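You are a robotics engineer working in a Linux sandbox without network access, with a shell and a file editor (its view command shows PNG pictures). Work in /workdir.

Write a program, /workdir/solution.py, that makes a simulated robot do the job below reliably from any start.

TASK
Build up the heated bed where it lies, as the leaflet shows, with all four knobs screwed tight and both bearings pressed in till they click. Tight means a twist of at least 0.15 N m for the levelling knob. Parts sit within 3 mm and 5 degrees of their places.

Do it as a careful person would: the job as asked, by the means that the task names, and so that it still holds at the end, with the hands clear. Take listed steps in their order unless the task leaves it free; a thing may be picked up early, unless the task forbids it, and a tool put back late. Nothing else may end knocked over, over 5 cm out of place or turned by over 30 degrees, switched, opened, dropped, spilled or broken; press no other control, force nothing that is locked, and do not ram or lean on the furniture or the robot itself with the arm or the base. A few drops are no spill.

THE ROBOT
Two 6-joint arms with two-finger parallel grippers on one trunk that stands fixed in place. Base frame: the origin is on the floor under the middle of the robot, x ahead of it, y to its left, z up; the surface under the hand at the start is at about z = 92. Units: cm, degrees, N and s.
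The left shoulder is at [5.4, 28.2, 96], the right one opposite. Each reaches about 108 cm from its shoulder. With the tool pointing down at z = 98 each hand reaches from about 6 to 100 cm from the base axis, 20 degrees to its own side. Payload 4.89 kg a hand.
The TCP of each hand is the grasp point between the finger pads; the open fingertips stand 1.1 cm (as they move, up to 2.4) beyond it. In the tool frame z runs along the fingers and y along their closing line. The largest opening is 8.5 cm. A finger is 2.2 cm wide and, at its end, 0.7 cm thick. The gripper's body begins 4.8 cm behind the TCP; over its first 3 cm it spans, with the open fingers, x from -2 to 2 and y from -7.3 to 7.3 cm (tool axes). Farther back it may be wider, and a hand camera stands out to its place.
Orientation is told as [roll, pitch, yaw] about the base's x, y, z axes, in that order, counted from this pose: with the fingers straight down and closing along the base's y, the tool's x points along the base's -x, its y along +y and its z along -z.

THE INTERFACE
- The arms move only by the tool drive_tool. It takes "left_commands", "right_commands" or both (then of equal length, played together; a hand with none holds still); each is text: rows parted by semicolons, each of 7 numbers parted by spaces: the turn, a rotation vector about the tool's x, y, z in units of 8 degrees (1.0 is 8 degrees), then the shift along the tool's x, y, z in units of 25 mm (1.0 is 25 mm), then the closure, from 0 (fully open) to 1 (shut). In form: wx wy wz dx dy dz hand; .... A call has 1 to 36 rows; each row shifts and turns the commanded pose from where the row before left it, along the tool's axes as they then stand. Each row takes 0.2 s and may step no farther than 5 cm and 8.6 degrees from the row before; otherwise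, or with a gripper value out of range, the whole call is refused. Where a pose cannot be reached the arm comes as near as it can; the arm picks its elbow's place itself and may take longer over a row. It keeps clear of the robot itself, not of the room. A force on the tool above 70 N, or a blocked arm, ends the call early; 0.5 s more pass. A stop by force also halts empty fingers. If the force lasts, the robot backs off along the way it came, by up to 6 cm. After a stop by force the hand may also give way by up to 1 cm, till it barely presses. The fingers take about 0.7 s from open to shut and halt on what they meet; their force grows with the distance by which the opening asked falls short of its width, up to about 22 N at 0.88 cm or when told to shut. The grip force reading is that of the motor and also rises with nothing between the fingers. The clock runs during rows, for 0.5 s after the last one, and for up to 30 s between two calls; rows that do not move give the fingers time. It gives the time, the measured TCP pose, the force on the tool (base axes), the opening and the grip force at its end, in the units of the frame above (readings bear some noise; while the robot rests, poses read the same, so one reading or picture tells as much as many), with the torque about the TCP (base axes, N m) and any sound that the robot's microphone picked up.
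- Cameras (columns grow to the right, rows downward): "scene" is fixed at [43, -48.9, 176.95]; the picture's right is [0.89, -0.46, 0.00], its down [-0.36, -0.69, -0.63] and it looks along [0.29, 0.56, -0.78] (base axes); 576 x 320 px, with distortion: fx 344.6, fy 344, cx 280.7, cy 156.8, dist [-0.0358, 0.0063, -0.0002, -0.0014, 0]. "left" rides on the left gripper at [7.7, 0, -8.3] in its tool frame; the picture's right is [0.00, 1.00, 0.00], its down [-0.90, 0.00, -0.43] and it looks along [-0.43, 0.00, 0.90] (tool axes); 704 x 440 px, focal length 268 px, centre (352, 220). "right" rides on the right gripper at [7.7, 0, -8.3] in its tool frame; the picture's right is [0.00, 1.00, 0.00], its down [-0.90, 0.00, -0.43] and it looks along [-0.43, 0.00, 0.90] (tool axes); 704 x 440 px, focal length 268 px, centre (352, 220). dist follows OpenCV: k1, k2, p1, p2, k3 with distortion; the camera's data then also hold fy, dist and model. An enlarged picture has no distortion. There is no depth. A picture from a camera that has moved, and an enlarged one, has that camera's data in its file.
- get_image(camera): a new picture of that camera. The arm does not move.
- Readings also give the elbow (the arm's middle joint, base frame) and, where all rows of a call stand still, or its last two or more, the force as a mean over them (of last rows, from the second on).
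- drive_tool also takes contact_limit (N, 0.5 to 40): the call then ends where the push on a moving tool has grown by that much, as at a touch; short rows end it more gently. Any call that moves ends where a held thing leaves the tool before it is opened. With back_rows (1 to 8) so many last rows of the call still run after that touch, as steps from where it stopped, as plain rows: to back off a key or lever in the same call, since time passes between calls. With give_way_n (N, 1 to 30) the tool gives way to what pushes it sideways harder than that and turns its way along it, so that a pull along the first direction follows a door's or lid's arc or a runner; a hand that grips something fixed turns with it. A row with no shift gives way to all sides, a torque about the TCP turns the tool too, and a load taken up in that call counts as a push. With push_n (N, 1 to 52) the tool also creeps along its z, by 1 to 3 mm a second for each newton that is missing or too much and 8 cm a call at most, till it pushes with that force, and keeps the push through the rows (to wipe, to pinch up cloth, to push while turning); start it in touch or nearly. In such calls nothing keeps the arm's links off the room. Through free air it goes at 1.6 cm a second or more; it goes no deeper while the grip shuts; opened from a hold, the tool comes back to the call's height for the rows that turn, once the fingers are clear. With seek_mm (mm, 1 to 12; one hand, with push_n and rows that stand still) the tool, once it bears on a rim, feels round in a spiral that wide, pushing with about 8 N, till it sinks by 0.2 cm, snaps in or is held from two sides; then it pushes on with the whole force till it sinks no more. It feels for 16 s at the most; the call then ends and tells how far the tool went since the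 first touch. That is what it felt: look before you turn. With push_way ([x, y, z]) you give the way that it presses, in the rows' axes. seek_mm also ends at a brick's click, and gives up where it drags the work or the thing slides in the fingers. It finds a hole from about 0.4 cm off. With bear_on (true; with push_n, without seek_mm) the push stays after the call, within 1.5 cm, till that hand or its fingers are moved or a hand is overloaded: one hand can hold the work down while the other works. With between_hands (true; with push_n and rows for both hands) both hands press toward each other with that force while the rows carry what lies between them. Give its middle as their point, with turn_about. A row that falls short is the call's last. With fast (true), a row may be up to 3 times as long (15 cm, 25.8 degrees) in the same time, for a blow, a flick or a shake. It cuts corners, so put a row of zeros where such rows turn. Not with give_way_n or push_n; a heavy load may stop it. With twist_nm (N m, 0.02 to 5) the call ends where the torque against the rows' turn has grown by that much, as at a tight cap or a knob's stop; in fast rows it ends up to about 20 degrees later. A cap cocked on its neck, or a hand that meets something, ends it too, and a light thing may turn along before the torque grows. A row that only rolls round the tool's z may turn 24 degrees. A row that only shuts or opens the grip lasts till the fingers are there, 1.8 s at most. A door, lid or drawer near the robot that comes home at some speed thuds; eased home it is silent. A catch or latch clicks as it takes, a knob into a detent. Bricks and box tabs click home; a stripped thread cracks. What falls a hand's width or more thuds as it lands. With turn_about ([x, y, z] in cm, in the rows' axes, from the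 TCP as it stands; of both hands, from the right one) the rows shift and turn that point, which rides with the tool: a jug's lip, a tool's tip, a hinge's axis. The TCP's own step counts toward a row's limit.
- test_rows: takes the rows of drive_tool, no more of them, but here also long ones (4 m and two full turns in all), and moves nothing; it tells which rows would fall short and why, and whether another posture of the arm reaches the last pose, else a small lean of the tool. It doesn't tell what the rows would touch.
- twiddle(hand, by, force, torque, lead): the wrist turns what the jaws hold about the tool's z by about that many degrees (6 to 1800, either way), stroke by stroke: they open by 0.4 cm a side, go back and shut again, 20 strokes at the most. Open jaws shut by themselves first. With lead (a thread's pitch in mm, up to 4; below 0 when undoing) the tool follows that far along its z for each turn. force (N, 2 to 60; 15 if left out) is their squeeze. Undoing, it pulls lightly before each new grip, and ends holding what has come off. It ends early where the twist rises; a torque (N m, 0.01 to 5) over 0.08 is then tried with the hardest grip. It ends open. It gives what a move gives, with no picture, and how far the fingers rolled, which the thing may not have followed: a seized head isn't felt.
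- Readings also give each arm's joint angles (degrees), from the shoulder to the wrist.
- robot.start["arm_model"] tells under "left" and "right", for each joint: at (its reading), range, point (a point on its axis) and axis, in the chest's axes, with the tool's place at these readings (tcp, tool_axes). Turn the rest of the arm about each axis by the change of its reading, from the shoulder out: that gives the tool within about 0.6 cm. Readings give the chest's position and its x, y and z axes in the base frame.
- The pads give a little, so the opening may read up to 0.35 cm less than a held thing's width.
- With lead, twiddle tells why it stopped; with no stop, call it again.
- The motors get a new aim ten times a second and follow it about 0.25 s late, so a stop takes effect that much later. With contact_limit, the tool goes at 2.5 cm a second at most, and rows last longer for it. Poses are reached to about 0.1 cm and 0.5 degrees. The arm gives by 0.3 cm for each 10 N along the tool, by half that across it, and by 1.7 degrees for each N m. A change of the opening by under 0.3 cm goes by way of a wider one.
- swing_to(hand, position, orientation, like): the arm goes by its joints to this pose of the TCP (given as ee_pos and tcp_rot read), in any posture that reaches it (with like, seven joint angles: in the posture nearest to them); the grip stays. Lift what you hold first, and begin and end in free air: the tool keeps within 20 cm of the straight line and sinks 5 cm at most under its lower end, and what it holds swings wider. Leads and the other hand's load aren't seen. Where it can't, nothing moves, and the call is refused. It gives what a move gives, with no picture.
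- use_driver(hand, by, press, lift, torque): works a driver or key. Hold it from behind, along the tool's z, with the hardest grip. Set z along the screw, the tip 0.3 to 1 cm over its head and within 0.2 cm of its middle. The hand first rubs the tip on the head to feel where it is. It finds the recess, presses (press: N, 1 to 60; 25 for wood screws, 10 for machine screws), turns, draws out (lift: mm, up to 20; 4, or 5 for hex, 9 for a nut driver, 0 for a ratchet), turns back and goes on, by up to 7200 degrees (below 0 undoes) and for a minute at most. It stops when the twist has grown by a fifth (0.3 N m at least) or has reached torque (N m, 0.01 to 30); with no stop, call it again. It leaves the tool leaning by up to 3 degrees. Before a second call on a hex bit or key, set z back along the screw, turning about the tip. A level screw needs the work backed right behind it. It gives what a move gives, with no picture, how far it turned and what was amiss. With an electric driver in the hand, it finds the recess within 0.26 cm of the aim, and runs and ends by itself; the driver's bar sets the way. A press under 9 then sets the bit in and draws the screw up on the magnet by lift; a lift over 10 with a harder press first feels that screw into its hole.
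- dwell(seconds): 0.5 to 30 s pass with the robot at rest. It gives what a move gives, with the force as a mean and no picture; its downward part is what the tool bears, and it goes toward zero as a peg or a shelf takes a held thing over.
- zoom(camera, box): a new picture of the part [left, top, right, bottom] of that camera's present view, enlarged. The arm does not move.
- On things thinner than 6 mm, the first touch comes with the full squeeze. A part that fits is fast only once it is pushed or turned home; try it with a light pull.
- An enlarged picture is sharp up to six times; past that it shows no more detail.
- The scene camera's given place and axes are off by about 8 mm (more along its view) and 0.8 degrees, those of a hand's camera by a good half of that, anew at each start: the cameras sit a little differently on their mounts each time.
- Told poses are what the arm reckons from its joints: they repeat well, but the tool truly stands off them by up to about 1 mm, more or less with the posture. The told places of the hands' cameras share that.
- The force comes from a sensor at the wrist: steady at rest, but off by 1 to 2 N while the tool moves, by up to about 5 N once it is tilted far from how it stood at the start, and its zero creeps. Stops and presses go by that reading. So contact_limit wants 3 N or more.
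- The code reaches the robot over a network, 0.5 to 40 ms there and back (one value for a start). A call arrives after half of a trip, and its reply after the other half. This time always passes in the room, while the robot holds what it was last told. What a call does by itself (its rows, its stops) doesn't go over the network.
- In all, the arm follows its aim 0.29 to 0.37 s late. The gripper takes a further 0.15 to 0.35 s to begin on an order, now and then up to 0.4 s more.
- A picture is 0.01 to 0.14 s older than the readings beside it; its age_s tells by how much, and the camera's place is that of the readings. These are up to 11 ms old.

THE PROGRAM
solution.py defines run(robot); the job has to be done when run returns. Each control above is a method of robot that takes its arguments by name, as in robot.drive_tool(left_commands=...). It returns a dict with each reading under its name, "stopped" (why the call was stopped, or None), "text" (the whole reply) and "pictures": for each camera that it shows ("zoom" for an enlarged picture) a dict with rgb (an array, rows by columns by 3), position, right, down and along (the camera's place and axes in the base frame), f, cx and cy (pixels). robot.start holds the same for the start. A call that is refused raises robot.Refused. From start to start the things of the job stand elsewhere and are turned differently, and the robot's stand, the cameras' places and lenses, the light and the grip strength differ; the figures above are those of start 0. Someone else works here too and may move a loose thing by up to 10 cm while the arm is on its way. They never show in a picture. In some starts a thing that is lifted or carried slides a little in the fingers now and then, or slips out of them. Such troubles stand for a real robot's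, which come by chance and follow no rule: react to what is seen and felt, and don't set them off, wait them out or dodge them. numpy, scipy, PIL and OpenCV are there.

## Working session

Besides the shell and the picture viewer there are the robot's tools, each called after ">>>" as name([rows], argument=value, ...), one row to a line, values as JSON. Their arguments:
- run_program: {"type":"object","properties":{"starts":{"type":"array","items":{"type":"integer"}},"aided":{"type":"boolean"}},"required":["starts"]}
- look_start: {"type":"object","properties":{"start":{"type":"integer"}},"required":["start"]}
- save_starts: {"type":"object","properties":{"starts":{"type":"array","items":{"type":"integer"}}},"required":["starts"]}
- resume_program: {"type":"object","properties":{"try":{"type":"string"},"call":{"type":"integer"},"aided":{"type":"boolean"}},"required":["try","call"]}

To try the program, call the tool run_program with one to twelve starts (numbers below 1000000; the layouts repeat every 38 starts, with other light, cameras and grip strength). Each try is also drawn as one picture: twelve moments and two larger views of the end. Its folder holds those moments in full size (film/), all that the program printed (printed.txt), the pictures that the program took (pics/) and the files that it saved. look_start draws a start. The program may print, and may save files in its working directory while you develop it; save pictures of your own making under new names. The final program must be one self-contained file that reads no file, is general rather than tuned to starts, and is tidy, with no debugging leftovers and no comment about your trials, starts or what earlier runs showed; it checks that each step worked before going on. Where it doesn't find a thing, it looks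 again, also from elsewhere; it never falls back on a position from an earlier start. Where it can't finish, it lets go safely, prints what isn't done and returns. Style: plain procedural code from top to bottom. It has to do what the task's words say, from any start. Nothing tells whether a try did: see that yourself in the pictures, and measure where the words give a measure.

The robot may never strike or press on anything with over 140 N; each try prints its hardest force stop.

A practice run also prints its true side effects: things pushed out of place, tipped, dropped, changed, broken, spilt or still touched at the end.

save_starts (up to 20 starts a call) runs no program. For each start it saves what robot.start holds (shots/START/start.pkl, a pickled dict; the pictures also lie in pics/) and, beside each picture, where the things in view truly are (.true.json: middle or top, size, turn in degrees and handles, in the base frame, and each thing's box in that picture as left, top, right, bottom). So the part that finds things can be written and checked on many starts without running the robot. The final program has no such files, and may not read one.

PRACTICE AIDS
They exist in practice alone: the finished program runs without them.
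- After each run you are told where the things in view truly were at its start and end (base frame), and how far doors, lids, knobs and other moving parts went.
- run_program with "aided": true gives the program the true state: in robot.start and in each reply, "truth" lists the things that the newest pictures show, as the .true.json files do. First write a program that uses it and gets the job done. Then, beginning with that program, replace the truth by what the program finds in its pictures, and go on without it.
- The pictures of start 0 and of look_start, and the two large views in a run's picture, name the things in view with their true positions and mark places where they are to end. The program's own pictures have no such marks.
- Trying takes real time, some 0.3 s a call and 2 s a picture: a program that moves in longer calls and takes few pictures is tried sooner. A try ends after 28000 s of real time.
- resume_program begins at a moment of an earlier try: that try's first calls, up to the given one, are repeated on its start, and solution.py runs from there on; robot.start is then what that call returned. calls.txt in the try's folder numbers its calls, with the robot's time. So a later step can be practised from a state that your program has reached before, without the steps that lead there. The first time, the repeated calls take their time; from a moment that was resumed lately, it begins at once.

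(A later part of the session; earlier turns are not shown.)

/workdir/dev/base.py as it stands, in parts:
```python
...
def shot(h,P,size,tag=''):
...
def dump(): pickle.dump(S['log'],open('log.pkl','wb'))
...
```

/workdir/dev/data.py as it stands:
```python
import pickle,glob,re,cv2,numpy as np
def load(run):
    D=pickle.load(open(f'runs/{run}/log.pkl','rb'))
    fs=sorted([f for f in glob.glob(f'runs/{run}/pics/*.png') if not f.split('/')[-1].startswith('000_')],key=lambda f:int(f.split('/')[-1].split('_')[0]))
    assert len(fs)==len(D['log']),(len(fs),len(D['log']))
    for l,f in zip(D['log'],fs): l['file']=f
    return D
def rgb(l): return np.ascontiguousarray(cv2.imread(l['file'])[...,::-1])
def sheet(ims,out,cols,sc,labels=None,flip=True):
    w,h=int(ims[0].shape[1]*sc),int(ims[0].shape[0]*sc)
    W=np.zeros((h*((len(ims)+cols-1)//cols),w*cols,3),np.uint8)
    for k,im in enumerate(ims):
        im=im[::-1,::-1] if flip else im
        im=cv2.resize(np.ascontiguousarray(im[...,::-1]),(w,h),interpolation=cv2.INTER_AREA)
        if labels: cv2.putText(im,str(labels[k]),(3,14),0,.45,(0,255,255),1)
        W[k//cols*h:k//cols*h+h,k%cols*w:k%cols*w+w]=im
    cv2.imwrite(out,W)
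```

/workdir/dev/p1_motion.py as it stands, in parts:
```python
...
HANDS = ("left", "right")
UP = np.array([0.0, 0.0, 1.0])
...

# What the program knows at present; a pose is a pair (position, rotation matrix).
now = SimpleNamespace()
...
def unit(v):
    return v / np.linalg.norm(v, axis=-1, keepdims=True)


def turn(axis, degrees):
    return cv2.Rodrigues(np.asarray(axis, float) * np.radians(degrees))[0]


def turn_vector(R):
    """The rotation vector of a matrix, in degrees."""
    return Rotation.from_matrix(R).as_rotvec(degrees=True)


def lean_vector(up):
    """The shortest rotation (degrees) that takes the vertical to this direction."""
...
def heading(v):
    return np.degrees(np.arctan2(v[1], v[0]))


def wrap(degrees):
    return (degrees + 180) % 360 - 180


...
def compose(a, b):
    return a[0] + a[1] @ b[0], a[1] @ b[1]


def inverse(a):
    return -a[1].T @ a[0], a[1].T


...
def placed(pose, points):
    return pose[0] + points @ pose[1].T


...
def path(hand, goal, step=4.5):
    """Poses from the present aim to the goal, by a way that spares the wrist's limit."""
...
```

View /workdir/pics/br.png

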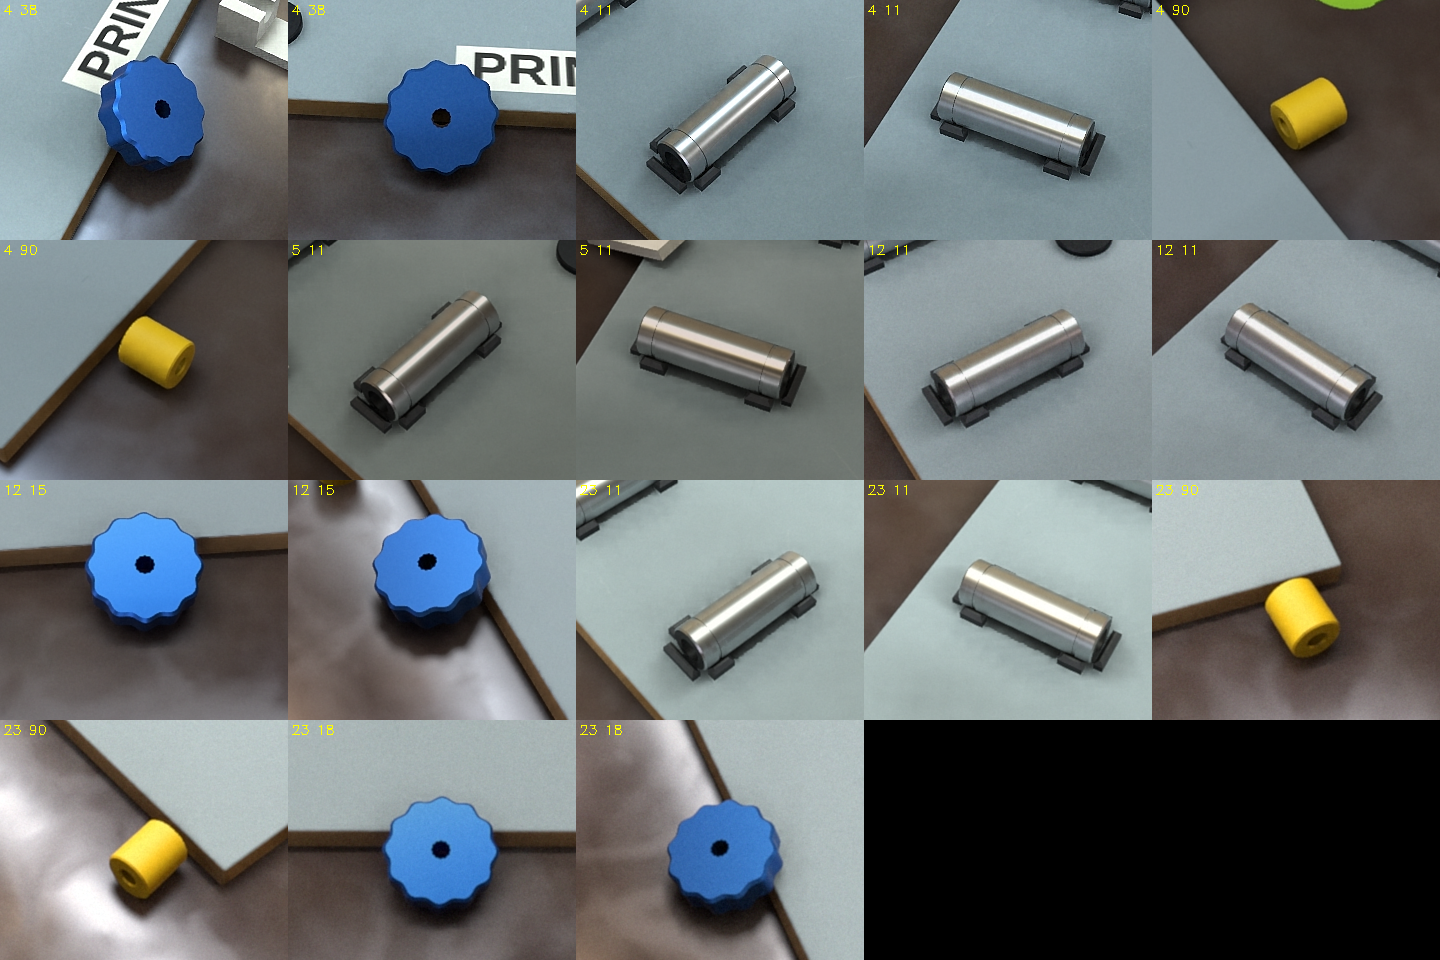

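```bash
cd /workdir; cat > dev/p2_shapes.py <<'E'


# ---------------------------------------------------------------- the kit (cm)

def box(xs, ys, zs):
    return np.array(list(itertools.product(xs, ys, zs)), float)


def ring(radius, z, count=32):
    angle = np.linspace(0, 2 * np.pi, count, endpoint=False)
    return np.c_[radius * np.cos(angle), radius * np.sin(angle), np.full(count, z)]


def drum(radius, low, high, bevel=0.0):
    levels = ((radius - bevel, low), (radius, low + bevel), (radius, high - bevel), (radius - bevel, high))
    return np.vstack([ring(*level) for level in levels[1:3] + (levels[::3] if bevel else ())])


def kind(name, count, pieces, colour=None, holes=(), plain=(), rough=0.02):
    """A kind of part: convex pieces in its colour, plain ones, and holes as (middle, way out, radius)."""
    points = np.vstack(pieces + list(plain))
    return SimpleNamespace(
        name=name, count=count, pieces=pieces, colour=colour, holes=holes, plain=list(plain), rough=rough,
        points=points, middle=(points.min(0) + points.max(0)) / 2)


def spacer(name, count, height, colour):
    holes = [(height * UP, UP, 0.3), (0 * UP, -UP, 0.3)]
    return kind(name, count, [drum(0.8, 0, height, 0.08)], colour, holes)


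SIGNS = list(itertools.product((1, -1), (1, -1)))
STUDS = [np.array([5.5 * sx, 5.5 * sy, 0]) for sx, sy in SIGNS]
STUD_HEIGHT = 3.0
BED_THICK, BOARD_THICK, PLATE_THICK = 0.3, 0.9, 0.3
BOARD_HALF = np.array([14.5, 35.0])
SEAT_X = 3.1
TERMINALS = [box((6.75, 7.95), (5.5 + s * 0.85, 5.5 + s * 1.67), (0, 0.55)) for s in (1, -1)]
CLIPS = [box((sx * SEAT_X + d - 0.15, sx * SEAT_X + d + 0.15), (sy * 1.3, sy * 2.1), (0.3, 1.3))
         for sx, sy in SIGNS for d in (-0.94, 0.94)]
END_STOPS = [box((sx * SEAT_X - 0.65, sx * SEAT_X + 0.65), (sy * 2.3, sy * 2.6), (0.3, 0.65)) for sx, sy in SIGNS]
PLATE_ARMS = [np.vstack([drum(1.05, 0, 0.3) + stud, drum(1.1, 0, 0.3) + stud * 0.55]) for stud in STUDS]

# A colour is the middle of its hues, their spread (degrees) and its least saturation.
BED = kind("heated bed", 1, [box((-8, 8), (-8, 8), (0,))], (3, 14, 0.42))
BRACKET = kind("cable bracket", 1,
               [box((-0.8, 3.1), (-0.8, 0.8), (0, 0.4)), box((1.6, 3.1), (-0.8, 0.8), (0, 1.6))],
               holes=[(0.4 * UP, UP, 0.3), (0 * UP, -UP, 0.3)])
SHORT_SPACER = spacer("short spacer", 1, 1.4, (137, 30, 0.36))
LONG_SPACER = spacer("long spacer", 3, 1.8, (49, 14, 0.5))
PLATE = kind("carriage plate", 1, [box((-0.8, 0.8), (-1.6, 1.6), (0.3, 2.1))] + CLIPS + END_STOPS, (26, 12, 0.52),
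             plain=[box((-4.4, 4.4), (-3.2, 3.2), (0, 0.3))] + PLATE_ARMS)
KNOB = kind("levelling knob", 4, [drum(1.62, 0.4, 1.4, 0.05), drum(0.6, 0, 0.5)], (213, 22, 0.44),
            holes=[(1.4 * UP, UP, 0.26), (0 * UP, -UP, 0.26)], rough=0.05)
BEARING = kind("linear bearing", 2, [drum(0.75, -2.25, 2.25)[:, [0, 2, 1]]],
               holes=[(np.array([0, s * 2.25, 0]), np.array([0, s, 0]), 0.62) for s in (1, -1)])
PARTS = (BRACKET, SHORT_SPACER, LONG_SPACER, PLATE, KNOB, BEARING)
E
cat > dev/p3_vision.py <<'E'


# ---------------------------------------------------------------- pictures

def as_picture(shot, hand):
    axes = np.stack([shot["right"], shot["down"], shot["along"]], axis=1)
    smooth = cv2.GaussianBlur(shot["rgb"].astype(np.float32) / 255, (0, 0), 0.7)
    return SimpleNamespace(hand=hand, told=(np.array(shot["position"]), axes), f=shot["f"],
                           centre=np.array([shot["cx"], shot["cy"]]) - 0.5, rgb=smooth,
                           hsv=cv2.cvtColor(smooth, cv2.COLOR_RGB2HSV), masks={})


def camera(picture):
    return compose(picture.told, now.mount[picture.hand])


def project(picture, points):
    seen = placed(inverse(camera(picture)), points)
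    return seen[..., :2] / np.maximum(seen[..., 2:], 0.5) * picture.f + picture.centre


def rays(picture, pixels):
    flat = (pixels - picture.centre) / picture.f
    return unit(np.concatenate([flat, np.ones_like(flat[..., :1])], axis=-1) @ camera(picture)[1].T)


def on_level(picture, pixels, z):
    """Where the pixels' rays meet the level z."""
    origin, way = camera(picture)[0], rays(picture, pixels)
    return origin + way * (z - origin[2]) / np.minimum(way[..., 2:], -0.02)


def pixels_per_cm(picture, point):
    return picture.f / max(placed(inverse(camera(picture)), point)[2], 0.5)


def colour_mask(picture, colour):
    """For each pixel, from 0 to 1, how well it has this colour."""
    if colour not in picture.masks:
        hue, saturation, value = np.moveaxis(picture.hsv, 2, 0)
        picture.masks[colour] = (np.clip((colour[1] - abs(wrap(hue - colour[0]))) / 6 + 0.5, 0, 1)
                                 * np.clip((saturation - colour[2]) / 0.14 + 0.5, 0, 1)
                                 * np.clip(value * saturation / 0.04 - 1, 0, 1))
    return picture.masks[colour]


def sample(image, pixels):
    grid = pixels.astype(np.float32)
    return cv2.remap(image, grid[..., 0], grid[..., 1], cv2.INTER_LINEAR, borderMode=cv2.BORDER_REPLICATE)


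# ---------------------------------------------------------------- fitting shapes to edges

def trace(picture, corners, spacing):
    """Points along a closed convex line in space, with their pixels and outward normals."""
    pixels = project(picture, corners)
    sides = np.roll(pixels, -1, axis=0) - pixels
    lengths = np.linalg.norm(sides, axis=1) + 1e-9
    ends = np.cumsum(lengths)
    count = int(np.clip(ends[-1] / spacing, 8, 600))
    along = (np.arange(count) + 0.5) / count * ends[-1]
    k = np.searchsorted(ends, along)
    points = np.roll(corners, -1, axis=0)[k]
    points += (corners[k] - points) * ((ends[k] - along) / lengths[k])[:, None]
    normals = sides[k, ::-1] * [1, -1] / lengths[k, None]
    at = project(picture, points)
    return points, at, normals * np.sign(np.sum(normals * (at - pixels.mean(0))))


def outline(picture, part, pose, spacing=6):
    """The part's outline and visible hole rims: points, pixels, normals, and which lie on a rim."""
    height, width = picture.rgb.shape[:2]
    filled = np.zeros((height, width), np.uint8)
    lines = []
    for piece in part.pieces:
        corners = placed(pose, piece)
        pixels = project(picture, corners).astype(np.float32)
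        hull = cv2.convexHull(pixels, returnPoints=False)[:, 0]
        cv2.fillConvexPoly(filled, np.round(pixels[hull]).astype(np.int32), 1)
        lines.append(trace(picture, corners[hull], spacing))
    points, at, normals = (np.vstack(column) for column in zip(*lines))
    free = sample(filled, (at + 2.5 * normals)[None])[0] == 0
    lines = [(points[free], at[free], normals[free])]
    for middle, way, radius in part.holes:
        if unit(camera(picture)[0] - placed(pose, middle)) @ pose[1] @ way > 0.3:
            rim = middle + ring(radius, 0) @ turn(lean_vector(way), 1).T
            points, at, normals = trace(picture, placed(pose, rim), spacing * 0.7)
            lines.append((points, at, -normals))
    points, at, normals = (np.vstack(column) for column in zip(*lines))
    on_rim = np.arange(len(at)) >= free.sum()
    inside = np.all((at > 4) & (at < (width - 5, height - 5)), axis=1)
    return points[inside], at[inside], normals[inside], on_rim[inside]


def edge_gaps(picture, part, pose, reach):
    """Seeks the edge across each outline point. Gives the points, the edges' planes as seen from
    the camera, how far out the edges lie (cm) and how clear they are."""
    points, at, normals, on_rim = outline(picture, part, pose)
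    if len(at) == 0:
        return points, points, np.zeros(0), np.zeros(0)
    scale = pixels_per_cm(picture, placed(pose, part.middle))
    span = max(reach * scale, 2.5)
    steps = np.arange(-int(span) - 5, int(span) + 6.0)
    across = at[:, None] + steps[:, None] * normals[:, None]
    slope = gaussian_filter1d(np.sqrt(sample(picture.rgb, across)), 1.0, axis=1, order=1)
    strength = np.linalg.norm(slope, axis=2)
    if part.colour:
        fall = -gaussian_filter1d(sample(colour_mask(picture, part.colour), across), 2.0, axis=1, order=1)
        strength *= np.clip(fall / 0.1, 0, 1)
    strength[on_rim] = np.maximum(-slope[on_rim].sum(axis=2), 0) * 0.6
    best = np.argmax(np.sqrt(strength) * (1 - 0.5 * (steps / span) ** 2) * (abs(steps) <= span), axis=1)
    best = np.clip(best, 1, len(steps) - 2)
    before, peak, after = (strength[np.arange(len(at)), best + k] for k in (-1, 0, 1))
    offset = steps[best] + np.clip(0.5 * (before - after) / np.minimum(before - 2 * peak + after, -1e-6), -1, 1)
    edge = at + offset[:, None] * normals
    planes = unit(np.cross(rays(picture, edge), rays(picture, edge + normals[:, ::-1] * [1, -1])))
    planes *= np.sign(np.sum(planes * rays(picture, edge + normals), axis=1))[:, None]
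    gaps = np.sum(planes * (camera(picture)[0] - points), axis=1)
    return points, planes, gaps, np.clip(peak / 0.015 - 0.4, 0, 1)


def trust(part, gaps, clear, reach):
    """Weights for edge gaps: strays count little, and one picture as much as some 20 clean points."""
    spread = max(part.rough, reach / 3)
    return clear / (1 + (gaps / spread) ** 2) * 20 / max(len(gaps), 40) / spread ** 2


def agreement(pictures, part, pose):
    """The share of the part's outline that lies on a clear edge."""
    shares = []
    for picture in pictures:
        _, _, gaps, clear = edge_gaps(picture, part, pose, 0.2)
        shares.append(np.sum(clear * np.exp(-(gaps / (0.03 + part.rough)) ** 2 / 2)) / max(len(gaps), 15))
    return float(np.mean(shares))


def fit(pictures, part, pose, give=(1, 1, 1, 30, 30, 30), axes=np.eye(3), reaches=(0.5, 0.3, 0.2, 0.12, 0.1, 0.1)):
    """Draws the pose onto the edges; give tells how far it may shift (cm) and turn (degrees) on the axes."""
    stiffness = 1 / np.r_[give[:3], np.radians(give[3:])] ** 2
    moved = np.zeros(6)
    for reach in reaches:
        middle = placed(pose, part.middle)
        normal, right = np.diag(stiffness), -stiffness * moved
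        for picture in pictures:
            points, planes, gaps, clear = edge_gaps(picture, part, pose, reach)
            rows = np.c_[planes @ axes, np.cross(points - middle, planes) @ axes]
            weighted = rows.T * trust(part, gaps, clear, reach)
            normal, right = normal + weighted @ rows, right + weighted @ gaps
        step = np.linalg.solve(normal, right)
        moved += step
        R = turn(axes @ step[3:], np.degrees(1)) @ pose[1]
        pose = middle + axes @ step[:3] - R @ part.middle, R
    return pose


def fit_mount(pictures, bed):
    """Finds how one hand's camera really sits, and the bed, from several views of the bed."""
    hand = pictures[0].hand
    stiffness = 1 / np.r_[[0.5] * 3, [0.015] * 3, [5] * 3, 0.001, 0.001, 0.2] ** 2
    moved = np.zeros(12)
    for reach in (1.2, 0.8, 0.5, 0.3, 0.2, 0.12, 0.1, 0.1):
        normal, right = np.diag(stiffness), -stiffness * moved
        for picture in pictures:
            origin, axes = camera(picture)
            points, planes, gaps, clear = edge_gaps(picture, BED, bed, reach)
            rows = np.c_[-planes @ axes, np.cross(planes, points - origin) @ axes,
                         planes, np.cross(points - bed[0], planes)]
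            weighted = rows.T * trust(BED, gaps, clear, reach) * 5
            normal, right = normal + weighted @ rows, right + weighted @ gaps
        step = np.linalg.solve(normal, right)
        moved += step
        now.mount[hand] = compose(now.mount[hand], (step[:3], turn(step[3:6], np.degrees(1))))
        bed = bed[0] + step[6:9], turn(UP, np.degrees(step[11])) @ bed[1]
    return bed
E
cat > dev/env.py <<'E'
import sys,glob,time
sys.path.insert(0,'/workdir/dev')
from data import *
for f in sorted(glob.glob('/workdir/dev/p[0-9]_*.py')):
    exec(compile(open(f).read(),f,'exec'))
np.set_printoptions(precision=3,suppress=True,linewidth=170)
def pic_of(l):
    s=dict(l['pic']); 
    if 'rgb' not in s: s['rgb']=rgb(l)
    p=as_picture(s,l['hand']); p.raw=s['rgb']; return p
def reset(): now.mount={h:(np.zeros(3),np.eye(3)) for h in HANDS}
def draw(p,part,pose,im=None,col=(255,0,255)):
    im=(p.raw if im is None else im).copy()
    for a in outline(p,part,pose,4)[1]: cv2.circle(im,(int(a[0]*16),int(a[1]*16)),12,col,-1,cv2.LINE_AA,4)
    return im
RUNS=(3,4,5,9,12,15,23,30)
E
cat > dev/t_cal.py <<'E'
exec(open('dev/env.py').read())
out={}
for r in RUNS:
    D=load(f'010_start{r}'); reset(); B=D['bed'].copy(); B[0]=round((B[0]-4.27)/5)*5+4.27
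    for h in HANDS:
        ps=[pic_of(l) for l in D['log'] if l['tag']=='calib' and l['hand']==h]
        t=time.time(); bed=fit_mount(ps,(B+[.4,-.4,0],turn(UP,1)))
        print(r,h,bed[0]-B,round(heading(bed[1][:,0]),2),now.mount[h][0],turn_vector(now.mount[h][1]),round(agreement(ps,BED,bed),2),
          np.array([np.median(edge_gaps(p,BED,bed,.1)[2]) for p in ps]),round(time.time()-t,2))
    out[r]=dict(now.mount)
pickle.dump(out,open('dev/mounts.pkl','wb'))
E
python dev/t_cal.py
```

```text
3 left [-0.032 -0.072 -0.147] -0.06 [-0.414  0.485  0.448] [ 0.256 -0.021 -0.017] 0.77 [-0.009  0.003 -0.002 -0.005 -0.026] 0.07
3 right [0.005 0.01  0.085] 0.1 [-0.282 -0.027 -0.074] [ 0.506 -0.473 -0.172] 0.75 [-0.017 -0.004 -0.011 -0.004 -0.002] 0.06
4 left [ 0.057 -0.087 -0.214] -0.13 [ 0.285 -0.048 -0.297] [ 0.134 -0.147 -0.586] 0.79 [-0.009 -0.01  -0.008 -0.012  0.005] 0.06
4 right [ 0.    -0.023 -0.019] 0.1 [ 0.293 -0.386 -0.832] [-0.482  0.35  -0.147] 0.73 [-0.01  -0.005 -0.026  0.    -0.01 ] 0.06
5 left [ 0.098  0.026 -0.144] -0.11 [-0.159 -0.185 -0.056] [0.145 0.491 0.137] 0.77 [-0.01  -0.005 -0.015 -0.001  0.005] 0.06
5 right [ 0.048 -0.036  0.031] 0.0 [ 0.114 -0.463 -1.184] [ 0.088 -0.237  0.051] 0.81 [-0.008 -0.002  0.    -0.006 -0.007] 0.06
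9 left [-0.004 -0.036 -0.05 ] -0.15 [ 0.283 -0.427 -0.268] [-0.017 -0.454  0.513] 0.8 [-0.006 -0.003 -0.    -0.004 -0.011] 0.06
9 right [0.023 0.01  0.068] 0.06 [ 0.012  0.229 -0.837] [-0.249 -0.389 -0.144] 0.76 [-0.017 -0.001 -0.01  -0.009 -0.001] 0.06
12 left [ 0.067 -0.001 -0.089] 0.01 [ 0.034  0.09  -0.516] [ 0.123  0.015 -0.212] 0.79 [-0.016 -0.009 -0.003  0.001 -0.009] 0.06
12 right [ 0.049 -0.005  0.043] -0.02 [ 0.265 -0.38   0.146] [ 0.937 -0.507  0.148] 0.82 [-0.009 -0.011  0.    -0.002  0.001] 0.06
15 left [0.13  0.032 0.062] 0.03 [-0.09   0.091  0.439] [ 0.08   0.061 -0.48 ] 0.79 [-0.01  -0.006 -0.006 -0.001  0.003] 0.06
15 right [ 0.052 -0.01  -0.069] -0.03 [ 0.021 -0.042  0.285] [ 0.145  0.187 -0.293] 0.72 [-0.01  -0.006 -0.004 -0.014  0.001] 0.06
23 left [ 0.098 -0.011 -0.09 ] 0.04 [ 0.841  0.411 -0.631] [ 0.246 -0.063 -0.044] 0.77 [-0.019 -0.013 -0.008  0.003 -0.007] 0.06
23 right [ 0.062 -0.008  0.036] -0.01 [ 0.416  0.6   -0.224] [ 0.156 -0.516 -0.013] 0.77 [-0.009 -0.003 -0.002 -0.009 -0.006] 0.06
30 left [ 0.054  0.045 -0.162] -0.07 [0.219 0.038 0.036] [-0.156 -0.194  0.261] 0.79 [-0.017 -0.006 -0.009  0.002 -0.005] 0.06
30 right [ 0.043 -0.004 -0.015] 0.02 [-0.037 -0.772  0.692] [-0.008  0.239 -0.16 ] 0.82 [-0.007 -0.009 -0.002 -0.001 -0.   ] 0.06
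```

```bash
cd /workdir; sed -i 's/stiffness = 1 \/ np.r_\[\[0.5\] \* 3, \[0.015\] \* 3, \[5\] \* 3, 0.001, 0.001, 0.2\] \*\* 2/stiffness = 1 \/ np.r_[[0.7] * 3, [0.015] * 3, 5, 5, 0.002, 0.001, 0.001, 0.2] ** 2/' dev/p3_vision.py; python dev/t_cal.py
cat > dev/t_bedview.py <<'E'
exec(open('dev/env.py').read())
M=pickle.load(open('dev/mounts.pkl','rb'))
D=load('010_start4'); now.mount=M[4]; B=D['bed'].copy(); B[0]=round((B[0]-4.27)/5)*5+4.27
ps=[pic_of(l) for l in D['log'] if l['tag']=='calib' and l['hand']=='left']
bed=fit(ps,BED,(B,np.eye(3)),give=(1,1,.001,.01,.01,5))
sheet([draw(p,BED,bed) for p in ps[:4]],'pics/o.png',2,1.0)
E
python dev/t_bedview.py
```

```text
3 left [-0.037 -0.07  -0.001] -0.08 [-0.398  0.524  0.343] [ 0.185 -0.057 -0.006] 0.73 [-0.011 -0.007 -0.006 -0.01   0.003] 0.07
3 right [0.006 0.012 0.001] 0.13 [-0.287 -0.047 -0.011] [ 0.558 -0.462 -0.176] 0.73 [-0.024 -0.    -0.017 -0.001 -0.002] 0.06
4 left [ 0.036 -0.082 -0.002] -0.1 [ 0.283  0.018 -0.434] [ 0.041 -0.172 -0.629] 0.72 [-0.012 -0.025 -0.024 -0.019  0.017] 0.06
4 right [-0.001 -0.024 -0.   ] 0.1 [ 0.289 -0.381 -0.845] [-0.491  0.358 -0.144] 0.73 [-0.01  -0.006 -0.027 -0.001 -0.007] 0.06
5 left [ 0.094  0.034 -0.001] -0.12 [-0.122 -0.147 -0.155] [0.069 0.419 0.095] 0.73 [-0.006 -0.015 -0.009 -0.01   0.019] 0.06
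5 right [ 0.048 -0.035  0.   ] 0.01 [ 0.114 -0.469 -1.16 ] [ 0.108 -0.238  0.041] 0.82 [-0.009 -0.002 -0.    -0.006 -0.004] 0.06
9 left [-0.005 -0.035 -0.001] -0.15 [ 0.282 -0.416 -0.302] [-0.048 -0.454  0.51 ] 0.79 [-0.005 -0.005 -0.    -0.004 -0.005] 0.07
9 right [0.025 0.011 0.001] 0.07 [ 0.018  0.213 -0.787] [-0.212 -0.401 -0.156] 0.75 [-0.019  0.002 -0.016 -0.006 -0.006] 0.06
12 left [ 0.066  0.001 -0.001] 0.05 [ 0.046  0.107 -0.582] [ 0.068 -0.01  -0.257] 0.78 [-0.01  -0.013 -0.003 -0.001 -0.004] 0.06
12 right [ 0.052 -0.001  0.001] -0.02 [ 0.269 -0.391  0.172] [ 0.958 -0.516  0.14 ] 0.82 [-0.01  -0.006  0.007  0.002 -0.002] 0.06
15 left [0.129 0.029 0.001] 0.02 [-0.092  0.074  0.483] [ 0.114  0.064 -0.454] 0.78 [-0.011 -0.006 -0.006  0.     0.006] 0.06
15 right [ 0.052 -0.011 -0.001] -0.02 [ 0.019 -0.023  0.233] [ 0.114  0.198 -0.296] 0.72 [-0.009 -0.007 -0.005 -0.017  0.002] 0.06
23 left [ 0.099 -0.007 -0.001] 0.07 [ 0.85   0.426 -0.695] [ 0.184 -0.084 -0.069] 0.75 [-0.014 -0.016 -0.013  0.001  0.005] 0.07
23 right [ 0.062 -0.007  0.001] -0.01 [ 0.418  0.593 -0.198] [ 0.182 -0.519 -0.016] 0.77 [-0.01  -0.003 -0.001 -0.009 -0.005] 0.06
30 left [ 0.053  0.048 -0.001] -0.03 [ 0.233  0.064 -0.09 ] [-0.267 -0.222  0.214] 0.74 [-0.005 -0.012 -0.009 -0.001  0.001] 0.06
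30 right [ 0.042 -0.006 -0.   ] 0.02 [-0.038 -0.768  0.684] [-0.015  0.24  -0.158] 0.82 [-0.007 -0.009 -0.004 -0.003  0.001] 0.06
```

View /workdir/pics/o.png

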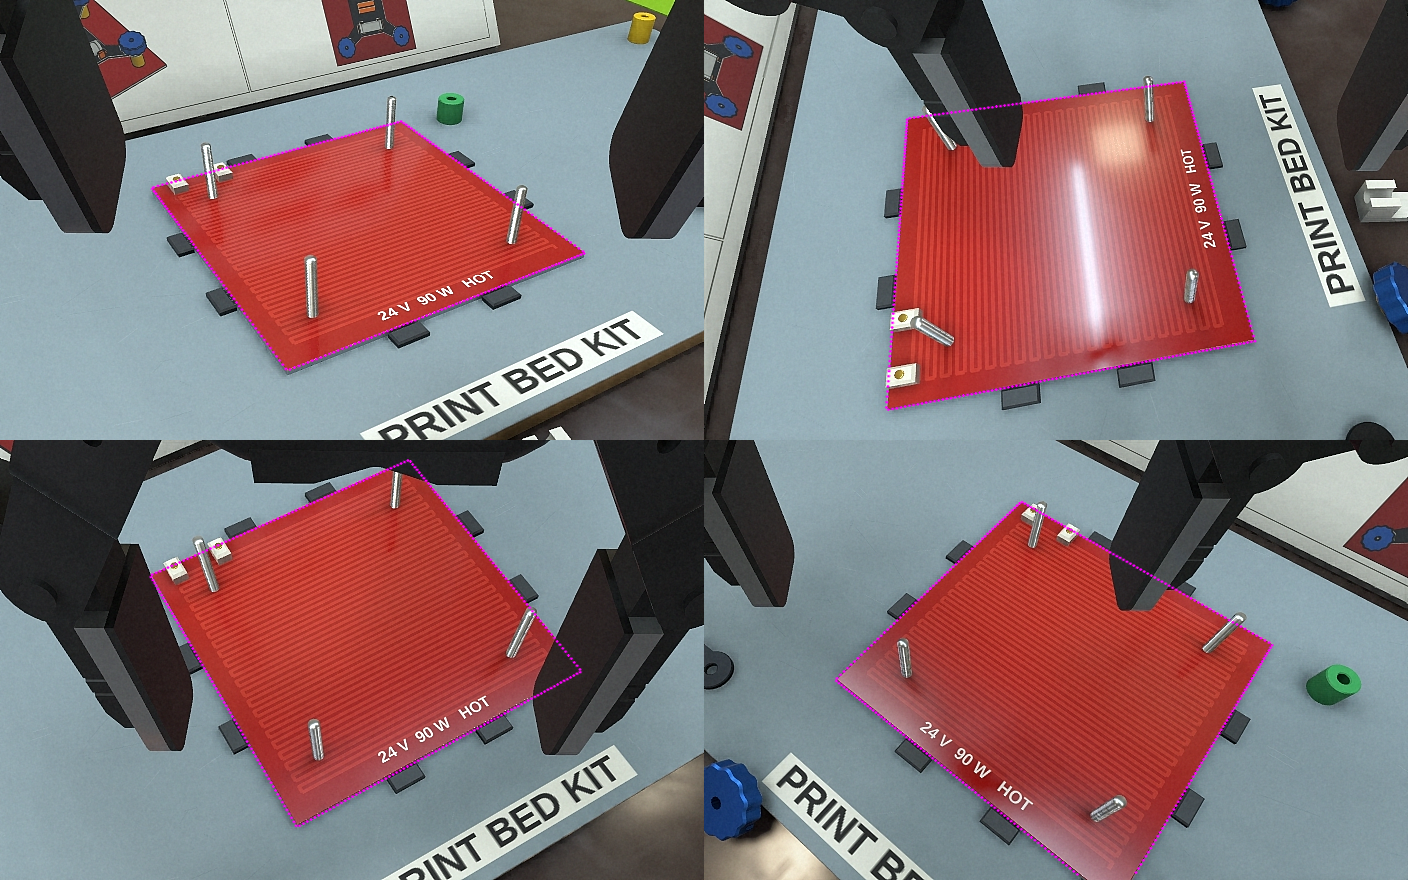

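```bash
cd /workdir; sed -i 's/(3, 14, 0.42))/(0, 20, 0.25))/' dev/p2_shapes.py
cat >> dev/p3_vision.py <<'E'


# ---------------------------------------------------------------- telling how a part lies

def attitudes(part):
    """The ways in which the part may lie, roughly."""
    def spun(axis, leans, step, span=360):
        return [turn(UP, yaw) @ turn(axis, lean) for lean in leans for yaw in range(0, span, step)]

    if part is BRACKET:
        return spun([1, 0, 0], (0, 90, -90), 15) + spun([0, 1, 0], (22, -22, 90, 152), 15)
    if part in (PLATE, BEARING):
        return spun(UP, (0,), 10, 180)
    if part is KNOB:
        return spun([1, 0, 0], (0, 180), 360) + spun([1, 0, 0], (30, 90), 45)
    return [np.eye(3)] + spun([1, 0, 0], (90,), 30, 180)


def edge_maps(picture, part, shrink, margin):
    """For twelve outward directions, small pictures of where such an edge lies near."""
    image = colour_mask(picture, part.colour) if part.colour else np.sqrt(picture.rgb)
    small = cv2.resize(image, None, fx=1 / shrink, fy=1 / shrink, interpolation=cv2.INTER_AREA)
    gx, gy = (np.atleast_3d(cv2.Sobel(small, cv2.CV_32F, *order)) / 8 for order in ((1, 0), (0, 1)))
    size = np.sqrt(np.sum(gx ** 2 + gy ** 2, axis=2)) + 1e-6
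    maps = []
    for angle in np.radians(np.arange(12) * 30):
        slope = gx * np.cos(angle) + gy * np.sin(angle)
        along = np.maximum(-slope[..., 0], 0) if part.colour else np.linalg.norm(slope, axis=2)
        strength = (along / size) ** 8 * size / (size + (0.1 if part.colour else 0.04))
        near = cv2.GaussianBlur(cv2.dilate(strength.astype(np.float32), np.ones((2, 2))), (0, 0), 1.0)
        maps.append(np.pad(near, margin))
    return np.lib.stride_tricks.sliding_window_view(np.array(maps), (2 * margin + 1,) * 2, axis=(1, 2))


def crossing(lines, near):
    """The point nearest to the lines (origin, direction), held loosely at a rough place."""
    normal, right = 0.02 * np.eye(3), 0.02 * near
    for origin, way in lines:
        across = np.eye(3) - np.outer(way, way)
        normal, right = normal + across, right + across @ origin
    return np.linalg.solve(normal, right)


def find_pose(pictures, part, near):
    """How the part lies within some 2 cm of this point: the pose and its agreement with the pictures."""
    margin = 16
    shrinks = [max(pixels_per_cm(picture, near) / 8, 1) for picture in pictures]
    maps = [edge_maps(picture, part, shrink, margin) for picture, shrink in zip(pictures, shrinks)]
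    guesses = []
    for R in attitudes(part):
        score, lines = 0, []
        for picture, shrink, windows in zip(pictures, shrinks, maps):
            _, at, normals, _ = outline(picture, part, (near - R @ part.middle, R), 2 * shrink)
            u, v = np.minimum(at / shrink, np.array(windows.shape[2:0:-1]) - 1).astype(int).T
            total = windows[np.round(heading(normals.T) / 30).astype(int) % 12, v, u].sum(axis=0) / max(len(u), 15)
            shift = np.array(np.unravel_index(total.argmax(), total.shape))[::-1] - margin
            score += total.max()
            lines.append((camera(picture)[0], rays(picture, project(picture, near) + shift * shrink)))
        guesses.append((score, (crossing(lines, near) - R @ part.middle, R)))
    guesses.sort(key=lambda guess: -guess[0])
    poses = [fit(pictures, part, pose, reaches=(0.35, 0.3, 0.2, 0.2, 0.12, 0.1, 0.1)) for _, pose in guesses[:8]]
    scores = [agreement(pictures, part, pose) for pose in poses]
    return poses[int(np.argmax(scores))], max(scores)
E
python dev/t_cal.py >/dev/null
cat > dev/t_fit.py <<'E'
exec(open('dev/env.py').read())
M=pickle.load(open('dev/mounts.pkl','rb'))
K={p.name:p for p in PARTS}
rng=np.random.default_rng(0)
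want=sys.argv[1:]; ims=[];lab=[]
for name in K:
  if want and not any(w in name for w in want): continue
  for r in RUNS:
    D=load(f'010_start{r}'); now.mount=M[r]
    L=[l for l in D['log'] if l['tag']==name]
    for a,b in zip(L[::2],L[1::2]):
        t=a['thing']; part=K[name]; ps=[pic_of(a),pic_of(b)]; t0=time.time()
        pose,s=find_pose(ps,part,np.array(t['centre'])+rng.uniform(-1,1,3)*[1,1,.5])
        mid=placed(pose,part.middle); tilt=np.degrees(np.arccos(pose[1][2,2]))
        print(f"{name[:14]:14} {r:2} {a['hand'][0]} s={s:.2f} err={mid-t['centre']} tilt {tilt:5.1f}/{t['tilt']:2} yaw {wrap(heading(pose[1][:,0])-90):6.1f}/{t['yaw']} low {placed(pose,part.points)[:,2].min():.2f} {time.time()-t0:.1f}s")
        for p in ps: ims.append(draw(p,part,pose)[(slice(100,340),slice(208,496)) if part is not PLATE else (slice(None),)*2]); lab.append(f'{r} {s:.2f}')
if want: sheet(ims[:30],'pics/o.png',5 if 'plate' not in want else 2,1.0,lab)
E
python dev/t_fit.py
```

```text
cable bracket   3 l s=0.92 err=[-0.027 -0.067 -0.011] tilt  87.3/90 yaw    2.8/179.0 low 91.92 0.3s
cable bracket   4 r s=0.77 err=[0.028 0.015 0.03 ] tilt   0.8/ 0 yaw  -99.1/-99.0 low 92.01 0.3s
cable bracket   5 l s=0.89 err=[-0.035  0.062  0.045] tilt  21.1/22 yaw  -15.2/-15.0 low 92.09 0.3s
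cable bracket   9 l s=0.94 err=[-0.04  -0.029  0.017] tilt  88.5/90 yaw -171.3/17.0 low 91.98 0.3s
cable bracket  12 l s=0.90 err=[0.006 0.038 0.052] tilt   0.9/ 0 yaw -126.9/-127.0 low 92.02 0.3s
cable bracket  15 l s=0.90 err=[-0.007  0.038  0.066] tilt   0.7/ 0 yaw -132.6/-133.0 low 92.05 0.3s
cable bracket  23 l s=0.79 err=[0.127 0.006 0.017] tilt  19.4/19 yaw   63.1/63.0 low 92.01 0.3s
cable bracket  30 l s=0.77 err=[-0.041  0.098  0.029] tilt   0.5/ 0 yaw  -55.7/-56.0 low 92.91 0.3s
short spacer    3 r s=0.92 err=[0.01  0.036 0.018] tilt   0.4/ 0 yaw  -84.9/-34.0 low 92.91 0.1s
short spacer    4 r s=0.92 err=[-0.043 -0.033  0.013] tilt   0.5/ 0 yaw  -86.6/-175.0 low 92.91 0.1s
short spacer    5 r s=0.94 err=[ 0.004 -0.017  0.02 ] tilt   0.7/ 0 yaw  -88.6/-111.0 low 92.91 0.1s
short spacer    9 l s=0.90 err=[-0.046 -0.02  -0.013] tilt   0.1/ 0 yaw  -89.5/25.0 low 92.89 0.1s
short spacer   12 r s=0.88 err=[0.042 0.016 0.045] tilt   1.6/ 0 yaw  -85.5/112.0 low 92.02 0.1s
short spacer   15 l s=0.90 err=[ 0.089  0.041 -0.001] tilt   0.5/ 0 yaw  -91.6/-93.0 low 92.89 0.1s
short spacer   23 r s=0.93 err=[-0.003  0.009  0.07 ] tilt   0.5/ 0 yaw  -86.2/7.0 low 92.96 0.1s
short spacer   30 r s=0.88 err=[0.032 0.013 0.009] tilt  91.6/90 yaw    1.1/-89.0 low 91.99 0.1s
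long spacer     3 r s=0.91 err=[-0.022  0.025  0.108] tilt   0.5/ 0 yaw  -91.5/-71.0 low 93.00 0.1s
long spacer     4 r s=0.86 err=[-0.038  0.022  0.073] tilt  89.4/90 yaw  -90.5/0.0 low 92.07 0.1s
long spacer     5 r s=0.94 err=[ 0.006 -0.026  0.02 ] tilt   0.6/ 0 yaw  -89.4/-130.0 low 92.91 0.1s
long spacer     9 l s=0.89 err=[-0.005 -0.043 -0.038] tilt  91.6/90 yaw   -1.3/89.0 low 91.94 0.1s
long spacer     9 r s=0.94 err=[-0.017  0.003  0.043] tilt   0.2/ 0 yaw  -92.7/-104.0 low 92.94 0.1s
long spacer    12 r s=0.88 err=[-0.036  0.048  0.099] tilt   0.2/ 0 yaw  -88.9/111.0 low 92.10 0.1s
long spacer    15 r s=0.80 err=[-0.039  0.039  0.087] tilt  92.0/90 yaw  -92.7/176.0 low 92.06 0.1s
long spacer    23 r s=0.75 err=[0.01  0.007 0.039] tilt  96.9/90 yaw    9.2/99.0 low 91.95 0.1s
long spacer    23 r s=0.89 err=[-0.03   0.051  0.07 ] tilt   0.8/ 0 yaw  -89.1/-41.0 low 92.06 0.1s
long spacer    30 r s=0.94 err=[-0.005 -0.016  0.039] tilt   0.5/ 0 yaw  -89.7/84.0 low 92.93 0.1s
carriage plate  3 l s=0.83 err=[-0.063 -0.052 -0.011] tilt   6.0/ 6 yaw   46.6/-133.0 low 91.93 0.3s
carriage plate  4 l s=0.78 err=[ 0.075 -0.037  0.02 ] tilt   0.5/ 0 yaw   61.5/-118.0 low 92.81 0.3s
carriage plate  5 l s=0.83 err=[0.058 0.059 0.052] tilt   0.6/ 0 yaw  -86.1/-86.0 low 92.82 0.3s
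carriage plate  9 l s=0.82 err=[-0.032 -0.039 -0.003] tilt   0.7/ 0 yaw   13.0/-167.0 low 92.75 0.3s
carriage plate 12 l s=0.79 err=[0.044 0.003 0.013] tilt   0.7/ 0 yaw   -2.6/-3.0 low 92.79 0.3s
carriage plate 15 l s=0.85 err=[0.055 0.054 0.05 ] tilt   0.8/ 0 yaw  -11.3/169.0 low 92.81 0.3s
carriage plate 23 l s=0.76 err=[ 0.065 -0.004  0.072] tilt   0.7/ 0 yaw  -73.9/-74.0 low 92.83 0.3s
carriage plate 30 l s=0.81 err=[0.003 0.068 0.044] tilt   0.6/ 0 yaw  -86.0/-86.0 low 92.81 0.3s
levelling knob  3 r s=0.90 err=[-0.044  0.009  0.038] tilt   2.3/ 0 yaw  -88.4/-67.0 low 92.91 0.2s
levelling knob  4 l s=0.88 err=[ 0.105 -0.052  0.007] tilt  38.9/38 yaw -151.0/-71.0 low 92.09 0.2s
levelling knob  4 r s=0.90 err=[-0.032  0.021  0.047] tilt  19.4/18 yaw  -53.9/-17.0 low 92.09 0.1s
levelling knob  5 r s=0.89 err=[-0.018 -0.017  0.069] tilt   1.4/ 0 yaw  100.3/162.0 low 92.95 0.1s
levelling knob  9 r s=0.88 err=[-0.081  0.057  0.027] tilt   3.0/ 0 yaw   38.8/152.0 low 92.20 0.1s
levelling knob  9 r s=0.90 err=[-0.016 -0.012  0.027] tilt   1.7/ 0 yaw  131.4/154.0 low 92.91 0.1s
levelling knob 12 r s=0.90 err=[ 0.011 -0.011  0.045] tilt   1.2/ 0 yaw -138.6/172.0 low 92.93 0.1s
levelling knob 12 r s=0.86 err=[-0.008  0.035 -0.02 ] tilt  14.5/15 yaw  -89.0/-79.0 low 92.05 0.1s
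levelling knob 15 l s=0.88 err=[0.012 0.083 0.128] tilt  35.2/35 yaw -138.6/158.0 low 92.18 0.1s
levelling knob 15 r s=0.74 err=[-0.005 -0.044 -0.02 ] tilt  46.3/45 yaw  -90.7/-145.0 low 92.04 0.1s
levelling knob 15 r s=0.87 err=[-0.003  0.052 -0.025] tilt  13.2/13 yaw  177.0/-85.0 low 92.06 0.1s
levelling knob 23 l s=0.89 err=[ 0.049 -0.005  0.071] tilt   2.0/ 0 yaw   42.9/-172.0 low 92.95 0.1s
levelling knob 23 r s=0.80 err=[ 0.1   -0.046  0.111] tilt  24.5/18 yaw  141.6/162.0 low 92.09 0.1s
levelling knob 30 l s=0.90 err=[-0.025  0.065  0.029] tilt   1.7/ 0 yaw  -88.2/-148.0 low 92.91 0.2s
linear bearing  3 l s=0.60 err=[-0.453  0.032 -0.24 ] tilt   3.6/11 yaw  -92.5/-90.0 low 92.47 0.1s
linear bearing  4 l s=0.79 err=[-0.004  0.035  0.094] tilt  16.1/11 yaw  -89.0/-90.0 low 92.84 0.1s
linear bearing  5 l s=0.59 err=[-0.265  0.09  -0.208] tilt   7.9/11 yaw  -88.7/-90.0 low 92.52 0.1s
linear bearing  9 l s=0.64 err=[-0.374 -0.017 -0.273] tilt   9.6/11 yaw  -88.8/-90.0 low 92.49 0.1s
linear bearing 12 l s=0.73 err=[-0.245 -0.014 -0.295] tilt   3.0/11 yaw  -90.0/-90.0 low 92.55 0.1s
linear bearing 15 l s=0.66 err=[-0.267  0.06  -0.247] tilt  26.0/11 yaw  -88.1/-90.0 low 92.53 0.1s
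linear bearing 23 l s=0.56 err=[-0.178  0.136 -0.23 ] tilt  13.9/11 yaw  -92.1/-90.0 low 92.47 0.1s
linear bearing 30 l s=0.70 err=[-0.3    0.026 -0.272] tilt   9.3/11 yaw  -88.7/-90.0 low 92.45 0.1s
```

```bash
cd /workdir; python dev/t_fit.py bearing >/dev/null; cp pics/o.png pics/o2.png; cat > dev/t_pl.py <<'E'
exec(open('dev/env.py').read())
M=pickle.load(open('dev/mounts.pkl','rb')); ims=[]
for r in (3,12):
    D=load(f'010_start{r}'); now.mount=M[r]
    L=[l for l in D['log'] if l['tag']=='carriage plate']; ps=[pic_of(l) for l in L]
    pose,s=find_pose(ps,PLATE,np.array(L[0]['thing']['centre']))
    for p in ps:
        im=cv2.resize(p.raw,None,fx=2.5,fy=2.5,interpolation=cv2.INTER_CUBIC)
        for a in outline(p,PLATE,pose,2)[1]: cv2.circle(im,tuple((((a+.5)*2.5-.5)*16).astype(int)),14,(0,255,255),-1,cv2.LINE_AA,4)
        ims.append(im[270:850,530:1230])
sheet(ims,'pics/o.png',2,1)
E
python dev/t_pl.py
```

```text
(no output)
```

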